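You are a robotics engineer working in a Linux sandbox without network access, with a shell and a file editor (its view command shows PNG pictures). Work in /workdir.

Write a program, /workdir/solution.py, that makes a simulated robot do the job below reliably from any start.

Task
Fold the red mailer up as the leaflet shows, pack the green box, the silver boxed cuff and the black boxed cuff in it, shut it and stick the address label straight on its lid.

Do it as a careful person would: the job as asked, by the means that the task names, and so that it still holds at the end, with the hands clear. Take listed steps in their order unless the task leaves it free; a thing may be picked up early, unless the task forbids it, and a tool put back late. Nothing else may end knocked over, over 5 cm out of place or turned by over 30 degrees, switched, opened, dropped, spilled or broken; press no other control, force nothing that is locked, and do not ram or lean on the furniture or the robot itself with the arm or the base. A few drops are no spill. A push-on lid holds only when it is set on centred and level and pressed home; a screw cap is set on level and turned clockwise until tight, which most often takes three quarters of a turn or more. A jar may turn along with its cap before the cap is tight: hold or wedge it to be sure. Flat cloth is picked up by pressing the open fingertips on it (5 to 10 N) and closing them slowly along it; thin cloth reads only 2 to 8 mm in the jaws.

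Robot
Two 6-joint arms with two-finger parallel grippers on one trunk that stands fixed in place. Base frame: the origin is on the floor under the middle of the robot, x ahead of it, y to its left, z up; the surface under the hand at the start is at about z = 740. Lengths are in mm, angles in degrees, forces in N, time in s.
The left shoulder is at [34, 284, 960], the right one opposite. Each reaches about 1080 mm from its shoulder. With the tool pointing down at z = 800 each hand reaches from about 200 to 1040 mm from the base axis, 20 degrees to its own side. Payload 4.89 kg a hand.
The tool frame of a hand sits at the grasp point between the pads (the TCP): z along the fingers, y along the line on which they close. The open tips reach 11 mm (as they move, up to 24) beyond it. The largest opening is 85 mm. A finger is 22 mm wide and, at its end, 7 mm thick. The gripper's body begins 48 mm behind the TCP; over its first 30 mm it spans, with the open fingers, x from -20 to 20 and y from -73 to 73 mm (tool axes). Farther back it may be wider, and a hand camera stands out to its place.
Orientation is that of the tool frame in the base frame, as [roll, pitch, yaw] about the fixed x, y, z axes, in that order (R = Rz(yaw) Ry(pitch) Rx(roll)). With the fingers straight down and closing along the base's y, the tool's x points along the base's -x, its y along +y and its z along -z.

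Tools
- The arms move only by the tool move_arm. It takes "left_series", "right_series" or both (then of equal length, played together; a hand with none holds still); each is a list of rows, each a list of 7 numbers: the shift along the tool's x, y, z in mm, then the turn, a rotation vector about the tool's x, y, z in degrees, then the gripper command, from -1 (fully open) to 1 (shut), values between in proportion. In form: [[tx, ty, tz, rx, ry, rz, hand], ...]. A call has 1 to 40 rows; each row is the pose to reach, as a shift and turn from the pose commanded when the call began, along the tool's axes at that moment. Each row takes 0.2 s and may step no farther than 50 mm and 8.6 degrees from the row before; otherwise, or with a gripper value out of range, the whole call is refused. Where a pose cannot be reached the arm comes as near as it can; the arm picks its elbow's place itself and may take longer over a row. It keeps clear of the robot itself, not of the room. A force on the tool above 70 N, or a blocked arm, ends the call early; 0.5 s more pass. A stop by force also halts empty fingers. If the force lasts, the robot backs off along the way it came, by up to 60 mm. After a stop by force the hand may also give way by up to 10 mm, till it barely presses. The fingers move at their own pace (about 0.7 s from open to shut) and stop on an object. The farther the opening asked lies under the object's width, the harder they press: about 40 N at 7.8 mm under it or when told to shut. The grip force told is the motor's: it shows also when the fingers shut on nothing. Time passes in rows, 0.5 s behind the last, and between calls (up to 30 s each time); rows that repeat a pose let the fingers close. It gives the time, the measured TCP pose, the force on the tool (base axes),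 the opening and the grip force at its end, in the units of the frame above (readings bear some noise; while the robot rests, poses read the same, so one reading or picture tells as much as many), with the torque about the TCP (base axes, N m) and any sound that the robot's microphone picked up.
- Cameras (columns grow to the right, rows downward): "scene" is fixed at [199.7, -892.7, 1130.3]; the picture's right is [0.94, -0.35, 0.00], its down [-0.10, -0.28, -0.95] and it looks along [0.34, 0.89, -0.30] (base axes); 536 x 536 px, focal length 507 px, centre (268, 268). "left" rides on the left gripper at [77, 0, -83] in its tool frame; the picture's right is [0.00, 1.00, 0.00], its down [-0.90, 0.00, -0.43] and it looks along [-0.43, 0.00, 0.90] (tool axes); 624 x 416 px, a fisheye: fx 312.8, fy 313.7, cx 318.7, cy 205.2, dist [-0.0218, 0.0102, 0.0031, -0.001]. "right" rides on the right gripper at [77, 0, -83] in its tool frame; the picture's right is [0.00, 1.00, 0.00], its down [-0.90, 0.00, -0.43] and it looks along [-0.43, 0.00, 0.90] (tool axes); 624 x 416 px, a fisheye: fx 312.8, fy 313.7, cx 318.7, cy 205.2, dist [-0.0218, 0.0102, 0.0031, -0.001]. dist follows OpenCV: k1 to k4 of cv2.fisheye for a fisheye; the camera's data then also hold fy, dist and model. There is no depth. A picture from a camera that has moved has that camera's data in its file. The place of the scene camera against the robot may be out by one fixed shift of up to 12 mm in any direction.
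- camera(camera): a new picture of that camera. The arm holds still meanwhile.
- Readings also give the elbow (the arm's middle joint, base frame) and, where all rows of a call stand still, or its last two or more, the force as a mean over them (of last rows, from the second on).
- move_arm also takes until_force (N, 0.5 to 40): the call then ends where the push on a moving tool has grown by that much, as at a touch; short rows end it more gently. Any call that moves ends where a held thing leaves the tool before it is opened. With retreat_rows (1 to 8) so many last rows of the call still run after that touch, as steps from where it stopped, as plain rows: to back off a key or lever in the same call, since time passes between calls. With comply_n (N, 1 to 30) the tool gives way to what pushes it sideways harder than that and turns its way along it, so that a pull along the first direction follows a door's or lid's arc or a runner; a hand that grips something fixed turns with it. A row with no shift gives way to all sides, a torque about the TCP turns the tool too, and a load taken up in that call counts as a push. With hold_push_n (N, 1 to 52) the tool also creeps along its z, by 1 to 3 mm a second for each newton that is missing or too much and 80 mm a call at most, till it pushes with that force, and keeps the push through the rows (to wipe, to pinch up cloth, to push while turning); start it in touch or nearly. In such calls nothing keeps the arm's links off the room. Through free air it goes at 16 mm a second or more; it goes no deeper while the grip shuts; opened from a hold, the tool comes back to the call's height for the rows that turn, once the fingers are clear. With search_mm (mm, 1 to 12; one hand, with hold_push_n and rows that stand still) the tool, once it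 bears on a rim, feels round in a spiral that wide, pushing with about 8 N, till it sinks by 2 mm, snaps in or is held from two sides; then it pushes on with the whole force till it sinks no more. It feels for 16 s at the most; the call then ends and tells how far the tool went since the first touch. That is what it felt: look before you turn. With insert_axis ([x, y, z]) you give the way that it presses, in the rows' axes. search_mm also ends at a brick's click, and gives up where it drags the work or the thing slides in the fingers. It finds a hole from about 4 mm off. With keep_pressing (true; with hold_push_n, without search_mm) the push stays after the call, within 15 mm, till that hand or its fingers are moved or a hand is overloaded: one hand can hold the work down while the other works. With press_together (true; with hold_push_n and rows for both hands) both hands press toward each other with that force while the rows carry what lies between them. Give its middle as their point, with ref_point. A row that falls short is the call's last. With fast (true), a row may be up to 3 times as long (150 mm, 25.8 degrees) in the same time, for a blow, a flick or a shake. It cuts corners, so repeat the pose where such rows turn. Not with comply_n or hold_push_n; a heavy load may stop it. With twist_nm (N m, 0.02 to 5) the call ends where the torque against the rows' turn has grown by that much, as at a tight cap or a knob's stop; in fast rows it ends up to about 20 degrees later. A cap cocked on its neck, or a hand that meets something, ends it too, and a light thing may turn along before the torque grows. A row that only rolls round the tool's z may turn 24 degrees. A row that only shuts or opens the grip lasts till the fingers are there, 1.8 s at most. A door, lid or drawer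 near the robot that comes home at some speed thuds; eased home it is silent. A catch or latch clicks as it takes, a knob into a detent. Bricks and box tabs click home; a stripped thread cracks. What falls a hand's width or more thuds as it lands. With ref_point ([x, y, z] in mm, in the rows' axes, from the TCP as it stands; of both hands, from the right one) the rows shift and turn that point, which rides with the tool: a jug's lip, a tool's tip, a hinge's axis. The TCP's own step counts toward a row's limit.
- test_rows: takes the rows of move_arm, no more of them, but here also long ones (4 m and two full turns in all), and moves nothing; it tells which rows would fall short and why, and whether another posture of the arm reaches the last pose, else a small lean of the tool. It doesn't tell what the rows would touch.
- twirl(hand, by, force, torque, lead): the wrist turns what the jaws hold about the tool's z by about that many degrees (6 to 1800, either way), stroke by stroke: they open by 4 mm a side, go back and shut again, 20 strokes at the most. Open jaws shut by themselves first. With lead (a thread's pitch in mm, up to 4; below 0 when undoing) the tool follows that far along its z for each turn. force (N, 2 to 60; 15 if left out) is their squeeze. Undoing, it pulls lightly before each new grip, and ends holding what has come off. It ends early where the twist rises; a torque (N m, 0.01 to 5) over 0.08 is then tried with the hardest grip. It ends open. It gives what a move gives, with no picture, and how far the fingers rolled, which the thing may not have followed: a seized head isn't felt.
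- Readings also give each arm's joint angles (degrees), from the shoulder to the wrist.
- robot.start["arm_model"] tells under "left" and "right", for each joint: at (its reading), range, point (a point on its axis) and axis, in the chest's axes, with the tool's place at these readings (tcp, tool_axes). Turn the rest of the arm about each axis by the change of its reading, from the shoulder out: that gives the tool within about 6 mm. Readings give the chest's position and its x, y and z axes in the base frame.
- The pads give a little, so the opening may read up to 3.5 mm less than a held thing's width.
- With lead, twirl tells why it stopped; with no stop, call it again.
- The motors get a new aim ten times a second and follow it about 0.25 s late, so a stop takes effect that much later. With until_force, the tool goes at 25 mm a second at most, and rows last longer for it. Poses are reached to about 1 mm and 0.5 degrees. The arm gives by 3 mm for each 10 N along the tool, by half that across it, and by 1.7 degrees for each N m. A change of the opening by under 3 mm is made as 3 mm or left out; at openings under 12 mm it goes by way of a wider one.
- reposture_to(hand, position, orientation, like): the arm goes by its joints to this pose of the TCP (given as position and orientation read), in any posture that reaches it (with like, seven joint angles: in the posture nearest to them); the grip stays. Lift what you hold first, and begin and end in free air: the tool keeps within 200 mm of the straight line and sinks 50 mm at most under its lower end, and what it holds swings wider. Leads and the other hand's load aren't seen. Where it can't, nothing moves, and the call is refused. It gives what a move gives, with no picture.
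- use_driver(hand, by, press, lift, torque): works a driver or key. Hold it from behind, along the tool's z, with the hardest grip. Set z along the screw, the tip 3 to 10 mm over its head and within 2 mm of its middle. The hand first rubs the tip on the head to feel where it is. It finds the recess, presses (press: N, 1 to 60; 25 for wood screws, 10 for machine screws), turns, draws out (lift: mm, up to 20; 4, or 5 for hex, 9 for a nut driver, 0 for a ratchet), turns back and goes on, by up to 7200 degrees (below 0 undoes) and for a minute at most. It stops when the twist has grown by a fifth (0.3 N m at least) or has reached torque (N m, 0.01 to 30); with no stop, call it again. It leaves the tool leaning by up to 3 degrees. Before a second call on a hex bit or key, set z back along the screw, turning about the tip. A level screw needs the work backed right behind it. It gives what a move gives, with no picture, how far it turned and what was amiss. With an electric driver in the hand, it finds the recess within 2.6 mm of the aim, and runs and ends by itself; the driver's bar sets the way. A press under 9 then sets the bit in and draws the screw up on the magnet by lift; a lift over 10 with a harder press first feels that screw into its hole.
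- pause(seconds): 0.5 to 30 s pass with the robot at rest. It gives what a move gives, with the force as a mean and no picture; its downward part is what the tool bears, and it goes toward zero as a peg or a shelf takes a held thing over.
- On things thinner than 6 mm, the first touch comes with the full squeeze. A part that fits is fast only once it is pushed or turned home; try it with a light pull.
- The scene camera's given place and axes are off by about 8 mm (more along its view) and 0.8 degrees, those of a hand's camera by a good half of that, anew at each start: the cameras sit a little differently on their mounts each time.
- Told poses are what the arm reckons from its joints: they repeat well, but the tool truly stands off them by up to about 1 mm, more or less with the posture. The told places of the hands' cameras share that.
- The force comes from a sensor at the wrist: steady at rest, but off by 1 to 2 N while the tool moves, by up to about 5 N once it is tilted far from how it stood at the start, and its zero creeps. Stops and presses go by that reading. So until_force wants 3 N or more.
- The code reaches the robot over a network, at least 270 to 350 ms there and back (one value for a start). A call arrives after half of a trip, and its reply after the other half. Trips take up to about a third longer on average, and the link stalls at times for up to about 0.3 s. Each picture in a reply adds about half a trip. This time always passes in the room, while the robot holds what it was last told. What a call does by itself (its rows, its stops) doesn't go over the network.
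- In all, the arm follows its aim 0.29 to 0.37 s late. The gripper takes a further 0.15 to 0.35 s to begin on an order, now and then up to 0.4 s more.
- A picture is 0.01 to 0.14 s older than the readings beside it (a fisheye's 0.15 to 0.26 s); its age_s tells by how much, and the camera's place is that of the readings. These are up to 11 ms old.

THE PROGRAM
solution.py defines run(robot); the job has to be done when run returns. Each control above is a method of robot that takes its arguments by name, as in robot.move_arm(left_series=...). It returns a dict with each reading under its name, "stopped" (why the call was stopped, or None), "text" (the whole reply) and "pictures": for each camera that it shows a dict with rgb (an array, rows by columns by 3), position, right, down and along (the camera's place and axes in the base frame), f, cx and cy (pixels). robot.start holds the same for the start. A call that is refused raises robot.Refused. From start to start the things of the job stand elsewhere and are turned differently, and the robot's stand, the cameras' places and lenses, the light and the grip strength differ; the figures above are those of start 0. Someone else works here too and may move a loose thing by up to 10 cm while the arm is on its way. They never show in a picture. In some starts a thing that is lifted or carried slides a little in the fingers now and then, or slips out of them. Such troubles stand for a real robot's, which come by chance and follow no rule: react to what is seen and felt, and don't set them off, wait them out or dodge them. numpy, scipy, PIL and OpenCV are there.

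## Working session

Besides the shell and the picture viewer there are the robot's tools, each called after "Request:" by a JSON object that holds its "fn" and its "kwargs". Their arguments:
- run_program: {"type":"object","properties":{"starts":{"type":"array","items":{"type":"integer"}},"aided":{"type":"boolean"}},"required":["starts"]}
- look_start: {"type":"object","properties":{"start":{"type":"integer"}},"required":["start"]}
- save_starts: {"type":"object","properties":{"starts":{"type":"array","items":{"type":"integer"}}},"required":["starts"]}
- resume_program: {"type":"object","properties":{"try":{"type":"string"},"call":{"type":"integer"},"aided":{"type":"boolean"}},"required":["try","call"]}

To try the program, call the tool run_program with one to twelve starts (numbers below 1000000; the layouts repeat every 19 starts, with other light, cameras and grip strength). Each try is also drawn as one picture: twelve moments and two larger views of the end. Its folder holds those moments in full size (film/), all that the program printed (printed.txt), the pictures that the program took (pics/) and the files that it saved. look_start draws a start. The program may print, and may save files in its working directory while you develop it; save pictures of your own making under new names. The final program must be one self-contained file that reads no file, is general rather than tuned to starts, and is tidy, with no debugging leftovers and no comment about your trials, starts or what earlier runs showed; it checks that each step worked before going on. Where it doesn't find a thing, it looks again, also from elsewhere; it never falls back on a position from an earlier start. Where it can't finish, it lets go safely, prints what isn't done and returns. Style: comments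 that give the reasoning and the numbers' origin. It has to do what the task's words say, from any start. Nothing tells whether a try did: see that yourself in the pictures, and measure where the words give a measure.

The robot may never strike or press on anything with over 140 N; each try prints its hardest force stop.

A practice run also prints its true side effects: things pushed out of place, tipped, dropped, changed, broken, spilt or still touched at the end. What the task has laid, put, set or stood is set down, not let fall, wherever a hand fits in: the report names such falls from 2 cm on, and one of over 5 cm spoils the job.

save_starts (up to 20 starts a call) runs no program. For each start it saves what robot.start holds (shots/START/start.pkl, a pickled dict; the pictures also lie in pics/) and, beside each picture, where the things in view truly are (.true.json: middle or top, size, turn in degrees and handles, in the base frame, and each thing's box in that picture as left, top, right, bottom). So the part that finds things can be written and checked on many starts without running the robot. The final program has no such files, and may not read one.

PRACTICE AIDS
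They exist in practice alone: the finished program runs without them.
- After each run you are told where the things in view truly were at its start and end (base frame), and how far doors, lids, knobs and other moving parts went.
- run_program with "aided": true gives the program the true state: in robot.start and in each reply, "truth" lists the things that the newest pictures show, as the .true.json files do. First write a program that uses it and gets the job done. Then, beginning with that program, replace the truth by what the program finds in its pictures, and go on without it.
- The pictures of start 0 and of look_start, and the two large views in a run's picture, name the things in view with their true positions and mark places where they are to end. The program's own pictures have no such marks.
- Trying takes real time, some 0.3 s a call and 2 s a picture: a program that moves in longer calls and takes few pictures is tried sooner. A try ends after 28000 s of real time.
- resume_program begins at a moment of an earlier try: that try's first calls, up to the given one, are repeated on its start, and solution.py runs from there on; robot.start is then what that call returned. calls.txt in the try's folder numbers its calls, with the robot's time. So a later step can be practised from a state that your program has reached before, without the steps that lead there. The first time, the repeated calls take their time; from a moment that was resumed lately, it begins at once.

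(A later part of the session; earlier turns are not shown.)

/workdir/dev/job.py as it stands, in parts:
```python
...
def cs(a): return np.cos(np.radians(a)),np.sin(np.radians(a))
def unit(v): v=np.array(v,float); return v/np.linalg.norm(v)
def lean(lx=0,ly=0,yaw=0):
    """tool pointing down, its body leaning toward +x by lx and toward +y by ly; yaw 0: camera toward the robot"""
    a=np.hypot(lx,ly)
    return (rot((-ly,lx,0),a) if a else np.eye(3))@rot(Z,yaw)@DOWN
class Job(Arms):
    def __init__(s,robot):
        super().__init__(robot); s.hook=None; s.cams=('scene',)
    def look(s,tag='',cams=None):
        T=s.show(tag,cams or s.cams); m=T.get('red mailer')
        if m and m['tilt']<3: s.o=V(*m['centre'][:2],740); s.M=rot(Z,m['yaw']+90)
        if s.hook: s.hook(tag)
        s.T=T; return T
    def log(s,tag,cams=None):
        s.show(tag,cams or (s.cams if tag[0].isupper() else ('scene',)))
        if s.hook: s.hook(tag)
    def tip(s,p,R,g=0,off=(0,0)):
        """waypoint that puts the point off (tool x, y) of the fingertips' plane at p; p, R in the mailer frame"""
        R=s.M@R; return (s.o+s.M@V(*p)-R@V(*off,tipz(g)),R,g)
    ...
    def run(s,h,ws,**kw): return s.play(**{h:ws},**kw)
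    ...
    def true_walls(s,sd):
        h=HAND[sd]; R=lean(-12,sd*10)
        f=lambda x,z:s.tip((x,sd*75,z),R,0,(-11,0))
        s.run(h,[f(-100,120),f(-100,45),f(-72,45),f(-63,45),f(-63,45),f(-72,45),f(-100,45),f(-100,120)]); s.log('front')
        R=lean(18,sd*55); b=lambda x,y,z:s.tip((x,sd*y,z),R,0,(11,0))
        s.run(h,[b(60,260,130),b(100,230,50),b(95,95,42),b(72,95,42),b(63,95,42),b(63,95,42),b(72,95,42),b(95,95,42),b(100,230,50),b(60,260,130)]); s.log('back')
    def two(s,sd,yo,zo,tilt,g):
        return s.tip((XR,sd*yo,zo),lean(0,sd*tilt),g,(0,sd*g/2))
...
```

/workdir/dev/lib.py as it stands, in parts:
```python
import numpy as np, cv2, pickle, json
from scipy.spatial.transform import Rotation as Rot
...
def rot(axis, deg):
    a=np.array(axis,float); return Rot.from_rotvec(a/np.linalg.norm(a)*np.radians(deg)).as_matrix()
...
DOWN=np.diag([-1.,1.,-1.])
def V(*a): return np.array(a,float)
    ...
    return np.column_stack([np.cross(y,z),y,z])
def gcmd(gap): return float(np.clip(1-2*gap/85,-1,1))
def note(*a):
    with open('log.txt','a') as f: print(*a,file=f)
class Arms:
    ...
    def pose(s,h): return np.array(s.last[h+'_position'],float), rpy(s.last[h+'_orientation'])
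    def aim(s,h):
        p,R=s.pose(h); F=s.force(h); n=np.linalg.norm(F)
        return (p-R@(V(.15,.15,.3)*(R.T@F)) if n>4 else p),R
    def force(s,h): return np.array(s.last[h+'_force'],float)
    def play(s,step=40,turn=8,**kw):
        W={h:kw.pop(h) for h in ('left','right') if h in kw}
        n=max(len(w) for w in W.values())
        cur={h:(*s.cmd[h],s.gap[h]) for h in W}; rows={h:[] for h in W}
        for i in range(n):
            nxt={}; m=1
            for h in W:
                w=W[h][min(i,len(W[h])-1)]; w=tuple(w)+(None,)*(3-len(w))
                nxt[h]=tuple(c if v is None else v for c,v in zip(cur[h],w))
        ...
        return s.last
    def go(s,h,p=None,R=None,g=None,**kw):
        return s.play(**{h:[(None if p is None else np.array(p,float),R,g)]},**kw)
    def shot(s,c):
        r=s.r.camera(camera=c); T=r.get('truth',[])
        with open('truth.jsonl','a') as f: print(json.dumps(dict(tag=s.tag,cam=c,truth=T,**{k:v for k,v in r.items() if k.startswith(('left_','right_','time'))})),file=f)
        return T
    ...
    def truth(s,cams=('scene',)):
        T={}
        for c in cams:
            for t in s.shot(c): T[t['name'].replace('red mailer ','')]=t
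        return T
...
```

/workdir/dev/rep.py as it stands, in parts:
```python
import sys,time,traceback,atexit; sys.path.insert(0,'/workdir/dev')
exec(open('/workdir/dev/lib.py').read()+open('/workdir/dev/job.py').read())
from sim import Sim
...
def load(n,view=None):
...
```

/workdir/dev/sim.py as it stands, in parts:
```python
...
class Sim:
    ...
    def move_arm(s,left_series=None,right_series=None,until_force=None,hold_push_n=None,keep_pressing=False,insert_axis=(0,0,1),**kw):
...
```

```bash
cd /workdir; python - <<'EOF'
import json,pickle
r=json.loads(open('runs/062_start12/truth.jsonl').readline()); print(r.keys())
s=pickle.load(open('shots/12/start.pkl','rb')); print(s['arm_model']['left']['range'],s['arm_model']['right']['range'])
EOF
ls runs/062_start12/pics | head -30 | tr '\n' ' '; cat runs/062_start12/pics/$(ls runs/062_start12/pics | grep json | sed -n 8p); head -20 runs/062_start12/calls.txt | tr '\n' ';'; head -12 runs/062_start1/log.txt | cut -c1-120
```

```text
dict_keys(['tag', 'cam', 'truth'])
[[-170.0, 170.0], [-95.0, 112.0], [0.0, 0.0], [2.0, 164.0], [-66.0, 273.0], [-170.0, 170.0], [-175.0, 175.0]] [[-170.0, 170.0], [-95.0, 112.0], [0.0, 0.0], [2.0, 164.0], [-66.0, 273.0], [-170.0, 170.0], [-175.0, 175.0]]
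000_left.json 000_left.png 000_right.json 000_right.png 000_scene.json 000_scene.png 001_scene.json 001_scene.png 002_left.json 002_left.png 003_right.json 003_right.png 005_scene.json 005_scene.png 006_left.json 006_left.png 007_right.json 007_right.png 009_scene.json 009_scene.png 010_left.json 010_left.png 011_right.json 011_right.png 013_scene.json 013_scene.png 014_left.json 014_left.png 015_right.json 015_right.png {"position": [401.3, 258.5, 1083.4], "right": [-0.3635, 0.9316, -0.001], "down": [0.8412, 0.3287, 0.4295], "along": [0.4004, 0.1552, -0.9031], "f": 312.8, "cx": 318.7, "cy": 205.2, "fy": 313.7, "dist": [-0.0218, 0.0102, 0.0031, -0.001], "model": "fisheye", "age_s": 0.182}1 0.2 s camera;2 0.8 s camera;3 1.3 s camera;4 3.4 s move_arm;5 3.8 s camera;6 4.4 s camera;7 4.9 s camera;8 8.4 s move_arm;9 8.8 s camera;10 9.3 s camera;11 9.8 s camera;12 13.4 s move_arm;13 13.7 s camera;14 14.3 s camera;15 14.8 s camera;16 16.6 s move_arm;17 16.9 s camera;18 17.4 s camera;19 18.0 s camera;20 19.5 s move_arm;start 0.0 | ([424.0, 39.0, 741.0], -77.0, 0)  | F [0. 0. 0.] [0. 0. 0.]
  t=3.2 left n=4 err=[0.  0.  0.1] F=[ 0.3  0.1 -0.3] gap=85.2/0   
  t=3.2 right n=4 err=[ 0.2 -0.4 -0.2] F=[ 0.8  0.  -0.3] gap=85.2/0   
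survey 3.2 | ([424.0, 39.0, 741.0], -77.0, 0)  | F [ 0.3  0.1 -0.3] [ 0.8  0.  -0.3]
  t=8.1 left n=12 err=[ 0.2 -0.5  0.1] F=[-0.2  0.2  0.1] gap=85.2/0   
  t=8.1 right n=12 err=[-0.1  0.1 -0.5] F=[-0.1  0.2  0.1] gap=85.2/0   
survey 8.1 | ([424.0, 39.0, 741.0], -77.0, 0)  | F [-0.2  0.2  0.1] [-0.1  0.2  0.1]
  t=15.1 left n=23 err=[ 0.   0.4 -0.1] F=[-0.3 -0.3 -0.1] gap=85.2/0   
  t=15.1 right n=23 err=[-0.  -0.  -0.2] F=[0.  0.  0.1] gap=85.2/0   
survey 15.1 | ([424.0, 39.0, 741.0], -77.0, 0)  | F [-0.3 -0.3 -0.1] [0.  0.  0.1]
  t=20.0 left n=12 err=[-0.5  0.3  0.3] F=[-0.1  0.  -0.5] gap=85.2/0   
  t=20.0 right n=12 err=[-0.  -0.3  0.1] F=[ 0.7  0.2 -0.7] gap=85.2/0   
```

```bash
cd /workdir; python - <<'EOF'
s=open('dev/lib.py').read()
a=s.index("    def play(s,"); b=s.index("    def go(s,")
s=s[:a]+'''    def play(s,step=40,turn=8,carry=False,**kw):
        W={h:kw.pop(h) for h in ('left','right') if h in kw}
        n=max(len(w) for w in W.values())
        cur={h:(*s.cmd[h],s.gap[h]) for h in W}; rows={h:[] for h in W}
        for i in range(n):
            nxt={}; m=1
            for h in W:
                w=W[h][min(i,len(W[h])-1)]; w=tuple(w)+(None,)*(3-len(w))
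                nxt[h]=tuple(c if v is None else v for c,v in zip(cur[h],w))
                m=max(m,np.ceil(np.linalg.norm(nxt[h][0]-cur[h][0])/step-1e-6),np.ceil(sum(angle(between(cur[h][1],nxt[h][1],k/8),between(cur[h][1],nxt[h][1],(k+1)/8)) for k in range(8))/turn-1e-6))
            for h in W:
                (p0,R0,g0),(p1,R1,g1)=cur[h],nxt[h]
                for k in range(1,int(m)+1): rows[h].append((p0+(p1-p0)*k/m,between(R0,R1,k/m),g0+(g1-g0)*k/m))
            cur=nxt
        N=len(next(iter(rows.values()))); a=0
        while a<N:
            args={}
            for h in W:
                p0,R0=s.cmd[h]
                args[h+'_series']=[[*map(float,R0.T@(p-p0)),*map(float,Rot.from_matrix(R0.T@R).as_rotvec(degrees=True)),gcmd(g)] for p,R,g in rows[h][a:a+40]]
            s.last=s.r.move_arm(**args,**kw); stop=s.last['stopped']
            for h in W: note(f"  t={s.last['time_s']:.1f} {h} n={len(rows[h][a:a+40])} err={s.pose(h)[0]-rows[h][a:a+40][-1][0]} F={s.force(h)} gap={s.last[h+'_finger_gap']:.1f}/{s.last[h+'_finger_force']:.0f} {list(kw) or ''} {(stop or '')[:70]} {'CLICK' if 'click' in s.last['text'] else ''}")
            for h in W:
                p,R,g=rows[h][a:a+40][-1]; s.gap[h]=g
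                q,Q=s.aim(h); free=np.linalg.norm(s.force(h))<4
                s.cmd[h]=(q,Q) if stop or 'hold_push_n' in kw or (free and np.linalg.norm(q-p)>2) else (p,R)
                if not stop and 'hold_push_n' not in kw and (np.linalg.norm(q-p)>8 or angle(Q,R)>8): note(s.last['text']); raise RuntimeError(f'{h} fell short by {q-p}')
                if free and np.linalg.norm(q-p)>2 and not stop and 'hold_push_n' not in kw: note('   resync',q-p)
            if stop and 'left the tool' in stop and not carry:
                k=a+int(re.search(r'row (\\d+)',stop)[1])-1; note('   go on from',k)
                return s.play(step,turn,**{h:rows[h][k:] for h in W},**kw)
            if stop:
                if 'as much as was asked' not in stop: raise RuntimeError(stop)
                break
            a+=40
        return s.last
'''+s[b:]
s=s.replace("import numpy as np, cv2, pickle, json","import numpy as np, cv2, pickle, json, re")
s=s.replace("def gcmd(","""def lean(lx=0,ly=0,yaw=0):
    a=np.hypot(lx,ly)
    return (rot((-ly,lx,0),a) if a else np.eye(3))@rot(Z,yaw)@DOWN
def leaning(R):
    up=-R[:,2]; l=up[:2]/max(np.hypot(*up[:2]),1e-9)*np.degrees(np.arccos(np.clip(up[2],-1,1))); Q=R@DOWN; T=(lean(*l)@DOWN).T@Q
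    return V(*l,np.degrees(np.arctan2(T[1,0],T[0,0])))
def angle(A,B): return np.degrees(Rot.from_matrix(A.T@B).magnitude())
def between(A,B,f):
    if angle(A,B)>60: return lean(*((1-f)*leaning(A)+f*leaning(B)))
    return A@Rot.from_rotvec(Rot.from_matrix(A.T@B).as_rotvec()*f).as_matrix()
def gcmd(""")
s=s.replace("""print(json.dumps(dict(tag=s.tag,cam=c,truth=T,**{k:v for k,v in r.items() if k.startswith(('left_','right_','time'))})),file=f)""","""print(json.dumps(dict(tag=s.tag,cam=c,truth=T,pos=[float(v) for v in r['pictures'][c]['position']] if r['pictures'] else 0,**{k:v for k,v in s.last.items() if k.startswith(('left_','right_','time'))})),file=f)""")
open('dev/lib.py','w').write(s)
s=open('dev/job.py').read()
a=s.index("def lean("); b=s.index("class Job")
s=s[:a]+s[b:]
a=s.index("        R=lean(18,sd*55); b=lambda"); b=s.index("    def two(")
s=s[:a]+'''        T=s.look('front'); bw,l=T['back wall']['now'],T.get('lid',{'now':-28})['now']
        def top(bw,l,dx=11,dz=-18): return s.tip((66.5+79*cs(bw)[0]+201.5*cs(bw+l)[0]+dx,sd*65,1.5+79*cs(bw)[1]+201.5*cs(bw+l)[1]+dz),DOWN)
        s.run(h,[s.tip((-60,sd*200,200),DOWN),s.tip((40,sd*200,300),DOWN),top(bw,l,30,80),top(bw,l,30)])
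        s.run(h,[top(*k) for k in np.linspace((bw,l),(92,-18),6)]+[top(92,-4),top(92,-4)],step=20); s.log('pushed')
        s.run(h,[top(92,-18,14),top(92,-18,14,50),s.tip((40,sd*200,330),DOWN)]); s.log('back')
'''+s[b:]
open('dev/job.py','w').write(s)
EOF
cat > tmp/t.py <<'EOF'
exec(open('/workdir/dev/rep.py').read())
import os; os.chdir('/workdir/tmp')
S,J=load('ears',dict(az=-70,el=15,at=(60,0,150),fov=700)); J.tag=''; J.cams=('scene',)
J.log('A'); J.true_walls(-1); J.log('B')
for R in (lean(20,-30,50),lean(-112,10,-100),lean(0,0,170)): print(leaning(R))
EOF
python tmp/t.py; tail -22 tmp/log.txt | grep -v "  t="
```

```text
A 74.05199999998953 | ([499.6, -169.6, 741.6], -91.0, 0) bw=91 fw=90 lbe=91 lfe=91 l=-20 rbe=92 rfe=93 rlw=4 row=2 | F [-0.6  0.3 30. ] [-0. -0.  0.]
   notes []
Tuck rest 58.42399999995454 | ([546.3, -162.3, 741.7], -91.2, 0) bw=89 fw=89 lbe=90 lfe=90 liw=90 llw=92 low=90 lwt=90 l=-7 rbe=90 rfe=90 riw=90 rlw=92 row=90 rwt=90 tf=58 | F [-0.  0.  0.] [-0.  0.  0.]
above 65.72399999994977 | ([546.4, -162.3, 741.7], -91.2, 0) bw=89 fw=89 lbe=90 lfe=90 liw=90 llw=92 low=90 lwt=90 l=-6 rbe=90 rfe=90 riw=90 rlw=92 row=90 rwt=90 tf=58 | F [-0.   0.   0.3] [-0.  0.  0.]
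105 67.02399999995598 | ([546.6, -162.3, 741.6], -91.2, 0) bw=89 fw=89 lbe=90 lfe=90 liw=90 llw=92 low=90 lwt=90 l=9 rbe=90 rfe=90 riw=90 rlw=92 row=90 rwt=90 tf=101 | F [-2.6  0.   5.9] [ 0. -0.  0.]
vee 67.92399999996027 | ([546.9, -162.3, 741.6], -91.2, 0) bw=89 fw=89 lbe=90 lfe=90 liw=90 llw=92 low=90 lwt=90 l=19 rbe=90 rfe=90 riw=90 rlw=92 row=90 rwt=90 tf=111 | F [-3.6  0.1  5.9] [-0.  0.  0.]
40 69.42399999996744 | ([551.2, -162.4, 741.7], -91.2, 0) bw=89 fw=89 lbe=90 lfe=90 liw=90 llw=92 low=90 lwt=90 l=44 rbe=90 rfe=90 riw=90 rlw=92 row=90 rwt=90 tf=108 | F [-2.7  0.1  3.3] [-0.  0.  0.]
63 71.12399999997555 | ([552.8, -162.4, 741.7], -91.3, 0) bw=89 fw=89 lbe=90 lfe=90 liw=90 llw=92 low=90 lwt=90 l=66 rbe=90 rfe=90 riw=90 rlw=92 row=90 rwt=90 tf=105 | F [-2.5  0.   2.1] [-0.  0.  0.]
down 73.42399999998653 | ([544.6, -162.1, 741.6], -91.3, 0) bw=91 fw=89 lbe=90 lfe=90 liw=90 llw=92 low=90 lwt=90 l=90 rbe=90 rfe=90 riw=90 rlw=92 row=90 rwt=90 tf=90 | F [-0.2  0.   3.5] [ 0. -0.  0.]
Shut 75.42399999999608 | ([544.5, -162.1, 741.6], -91.3, 0) bw=91 fw=89 lbe=90 lfe=90 liw=90 llw=92 low=90 lwt=90 l=90 rbe=90 rfe=90 riw=90 rlw=92 row=90 rwt=90 tf=90 | F [0.  0.  0.1] [ 0. -0.  0.]
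A 74.05199999998953 | ([499.6, -169.6, 741.6], -91.0, 0) bw=91 fw=90 lbe=91 lfe=91 l=-20 rbe=92 rfe=93 rlw=4 row=2 | F [-0.6  0.3 30. ] [-0. -0.  0.]
Traceback (most recent call last):
  File "/workdir/tmp/t.py", line 4, in <module>
    J.log('A'); J.true_walls(-1); J.log('B')
                ~~~~~~~~~~~~^^^^
  File "<string>", line 200, in true_walls
  File "<string>", line 110, in run
  File "<string>", line 63, in play
RuntimeError: right fell short by [ 0.  -0.3 -9.4]
```

```bash
cd /workdir && ls && wc -l dev/*.py && cat dev/lib.py
```

```text
dev
log.txt
pics
runs
shots
solution.py
start0
tmp
   26 dev/base0.py
   27 dev/cam.py
  275 dev/job.py
  113 dev/job_old.py
   29 dev/kin.py
   90 dev/lib.py
   28 dev/rep.py
  214 dev/sim.py
   11 dev/tile.py
   20 dev/top.py
  833 total
import numpy as np, cv2, pickle, json, re
from scipy.spatial.transform import Rotation as Rot
np.set_printoptions(precision=1,suppress=True,linewidth=200)
def rpy(o): return Rot.from_euler('xyz', o, degrees=True).as_matrix()
def rot(axis, deg):
    a=np.array(axis,float); return Rot.from_rotvec(a/np.linalg.norm(a)*np.radians(deg)).as_matrix()
X,Y,Z=np.eye(3)
DOWN=np.diag([-1.,1.,-1.])
def V(*a): return np.array(a,float)
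def frame(z,y):
    z=np.array(z,float); z/=np.linalg.norm(z); y=np.array(y,float); y=y-z*(y@z); y/=np.linalg.norm(y)
    return np.column_stack([np.cross(y,z),y,z])
def lean(lx=0,ly=0,yaw=0):
    a=np.hypot(lx,ly)
    return (rot((-ly,lx,0),a) if a else np.eye(3))@rot(Z,yaw)@DOWN
def leaning(R):
    up=-R[:,2]; l=up[:2]/max(np.hypot(*up[:2]),1e-9)*np.degrees(np.arccos(np.clip(up[2],-1,1))); Q=R@DOWN; T=(lean(*l)@DOWN).T@Q
    return V(*l,np.degrees(np.arctan2(T[1,0],T[0,0])))
def angle(A,B): return np.degrees(Rot.from_matrix(A.T@B).magnitude())
def between(A,B,f):
    if angle(A,B)>60: return lean(*((1-f)*leaning(A)+f*leaning(B)))
    return A@Rot.from_rotvec(Rot.from_matrix(A.T@B).as_rotvec()*f).as_matrix()
def gcmd(gap): return float(np.clip(1-2*gap/85,-1,1))
def note(*a):
    with open('log.txt','a') as f: print(*a,file=f)
class Arms:
    only=None
    def __init__(s,robot):
        s.r=robot; s.last=robot.start; s.cmd={}; s.gap={}
        for h in ('left','right'):
            s.cmd[h]=s.aim(h); g=s.last[h+'_finger_gap']; s.gap[h]=0 if g<4 else min(85,g)
    def pose(s,h): return np.array(s.last[h+'_position'],float), rpy(s.last[h+'_orientation'])
    def aim(s,h):
        p,R=s.pose(h); F=s.force(h); n=np.linalg.norm(F)
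        return (p-R@(V(.15,.15,.3)*(R.T@F)) if n>4 else p),R
    def force(s,h): return np.array(s.last[h+'_force'],float)
    def play(s,step=40,turn=8,carry=False,**kw):
        W={h:kw.pop(h) for h in ('left','right') if h in kw}
        n=max(len(w) for w in W.values())
        cur={h:(*s.cmd[h],s.gap[h]) for h in W}; rows={h:[] for h in W}
        for i in range(n):
            nxt={}; m=1
            for h in W:
                w=W[h][min(i,len(W[h])-1)]; w=tuple(w)+(None,)*(3-len(w))
                nxt[h]=tuple(c if v is None else v for c,v in zip(cur[h],w))
                m=max(m,np.ceil(np.linalg.norm(nxt[h][0]-cur[h][0])/step-1e-6),np.ceil(sum(angle(between(cur[h][1],nxt[h][1],k/8),between(cur[h][1],nxt[h][1],(k+1)/8)) for k in range(8))/turn-1e-6))
            for h in W:
                (p0,R0,g0),(p1,R1,g1)=cur[h],nxt[h]
                for k in range(1,int(m)+1): rows[h].append((p0+(p1-p0)*k/m,between(R0,R1,k/m),g0+(g1-g0)*k/m))
            cur=nxt
        N=len(next(iter(rows.values()))); a=0
        while a<N:
            args={}
            for h in W:
                p0,R0=s.cmd[h]
                args[h+'_series']=[[*map(float,R0.T@(p-p0)),*map(float,Rot.from_matrix(R0.T@R).as_rotvec(degrees=True)),gcmd(g)] for p,R,g in rows[h][a:a+40]]
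            s.last=s.r.move_arm(**args,**kw); stop=s.last['stopped']
            for h in W: note(f"  t={s.last['time_s']:.1f} {h} n={len(rows[h][a:a+40])} err={s.pose(h)[0]-rows[h][a:a+40][-1][0]} F={s.force(h)} gap={s.last[h+'_finger_gap']:.1f}/{s.last[h+'_finger_force']:.0f} {list(kw) or ''} {(stop or '')[:70]} {'CLICK' if 'click' in s.last['text'] else ''}")
            for h in W:
                p,R,g=rows[h][a:a+40][-1]; s.gap[h]=g
                q,Q=s.aim(h); free=np.linalg.norm(s.force(h))<4
                s.cmd[h]=(q,Q) if stop or 'hold_push_n' in kw or (free and np.linalg.norm(q-p)>2) else (p,R)
                if not stop and 'hold_push_n' not in kw and (np.linalg.norm(q-p)>8 or angle(Q,R)>8): note(s.last['text']); raise RuntimeError(f'{h} fell short by {q-p}')
                if free and np.linalg.norm(q-p)>2 and not stop and 'hold_push_n' not in kw: note('   resync',q-p)
            if stop and 'left the tool' in stop and not carry:
                k=a+int(re.search(r'row (\d+)',stop)[1])-1; note('   go on from',k)
                return s.play(step,turn,**{h:rows[h][k:] for h in W},**kw)
            if stop:
                if 'as much as was asked' not in stop: raise RuntimeError(stop)
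                break
            a+=40
        return s.last
    def go(s,h,p=None,R=None,g=None,**kw):
        return s.play(**{h:[(None if p is None else np.array(p,float),R,g)]},**kw)
    def shot(s,c):
        r=s.r.camera(camera=c); T=r.get('truth',[])
        with open('truth.jsonl','a') as f: print(json.dumps(dict(tag=s.tag,cam=c,truth=T,pos=[float(v) for v in r['pictures'][c]['position']] if r['pictures'] else 0,**{k:v for k,v in s.last.items() if k.startswith(('left_','right_','time'))})),file=f)
        return T
    tag=''
    def truth(s,cams=('scene',)):
        T={}
        for c in cams:
            for t in s.shot(c): T[t['name'].replace('red mailer ','')]=t
        return T
    def show(s,tag='',cams=('scene',)):
        s.tag=tag; T=s.truth(cams); m=T.get('red mailer')
        ab=lambda n:''.join(w[0] for w in n.split())
        for out in (print,note)[not tag[:1].isupper():]: out(tag,s.last['time_s'],'|',m and (m['centre'],m['yaw'],m['tilt']),' '.join(f"{ab(n)}={t['now']:.0f}" for n,t in sorted(T.items()) if 'now' in t and abs(t['now'])>.5 and (not s.only or ab(n) in s.only)),'| F',s.force('left'),s.force('right'))
        return T
def tipz(gap): return 11-44+np.sqrt(57.5**2-(37-(85.4-gap)/2)**2)
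```

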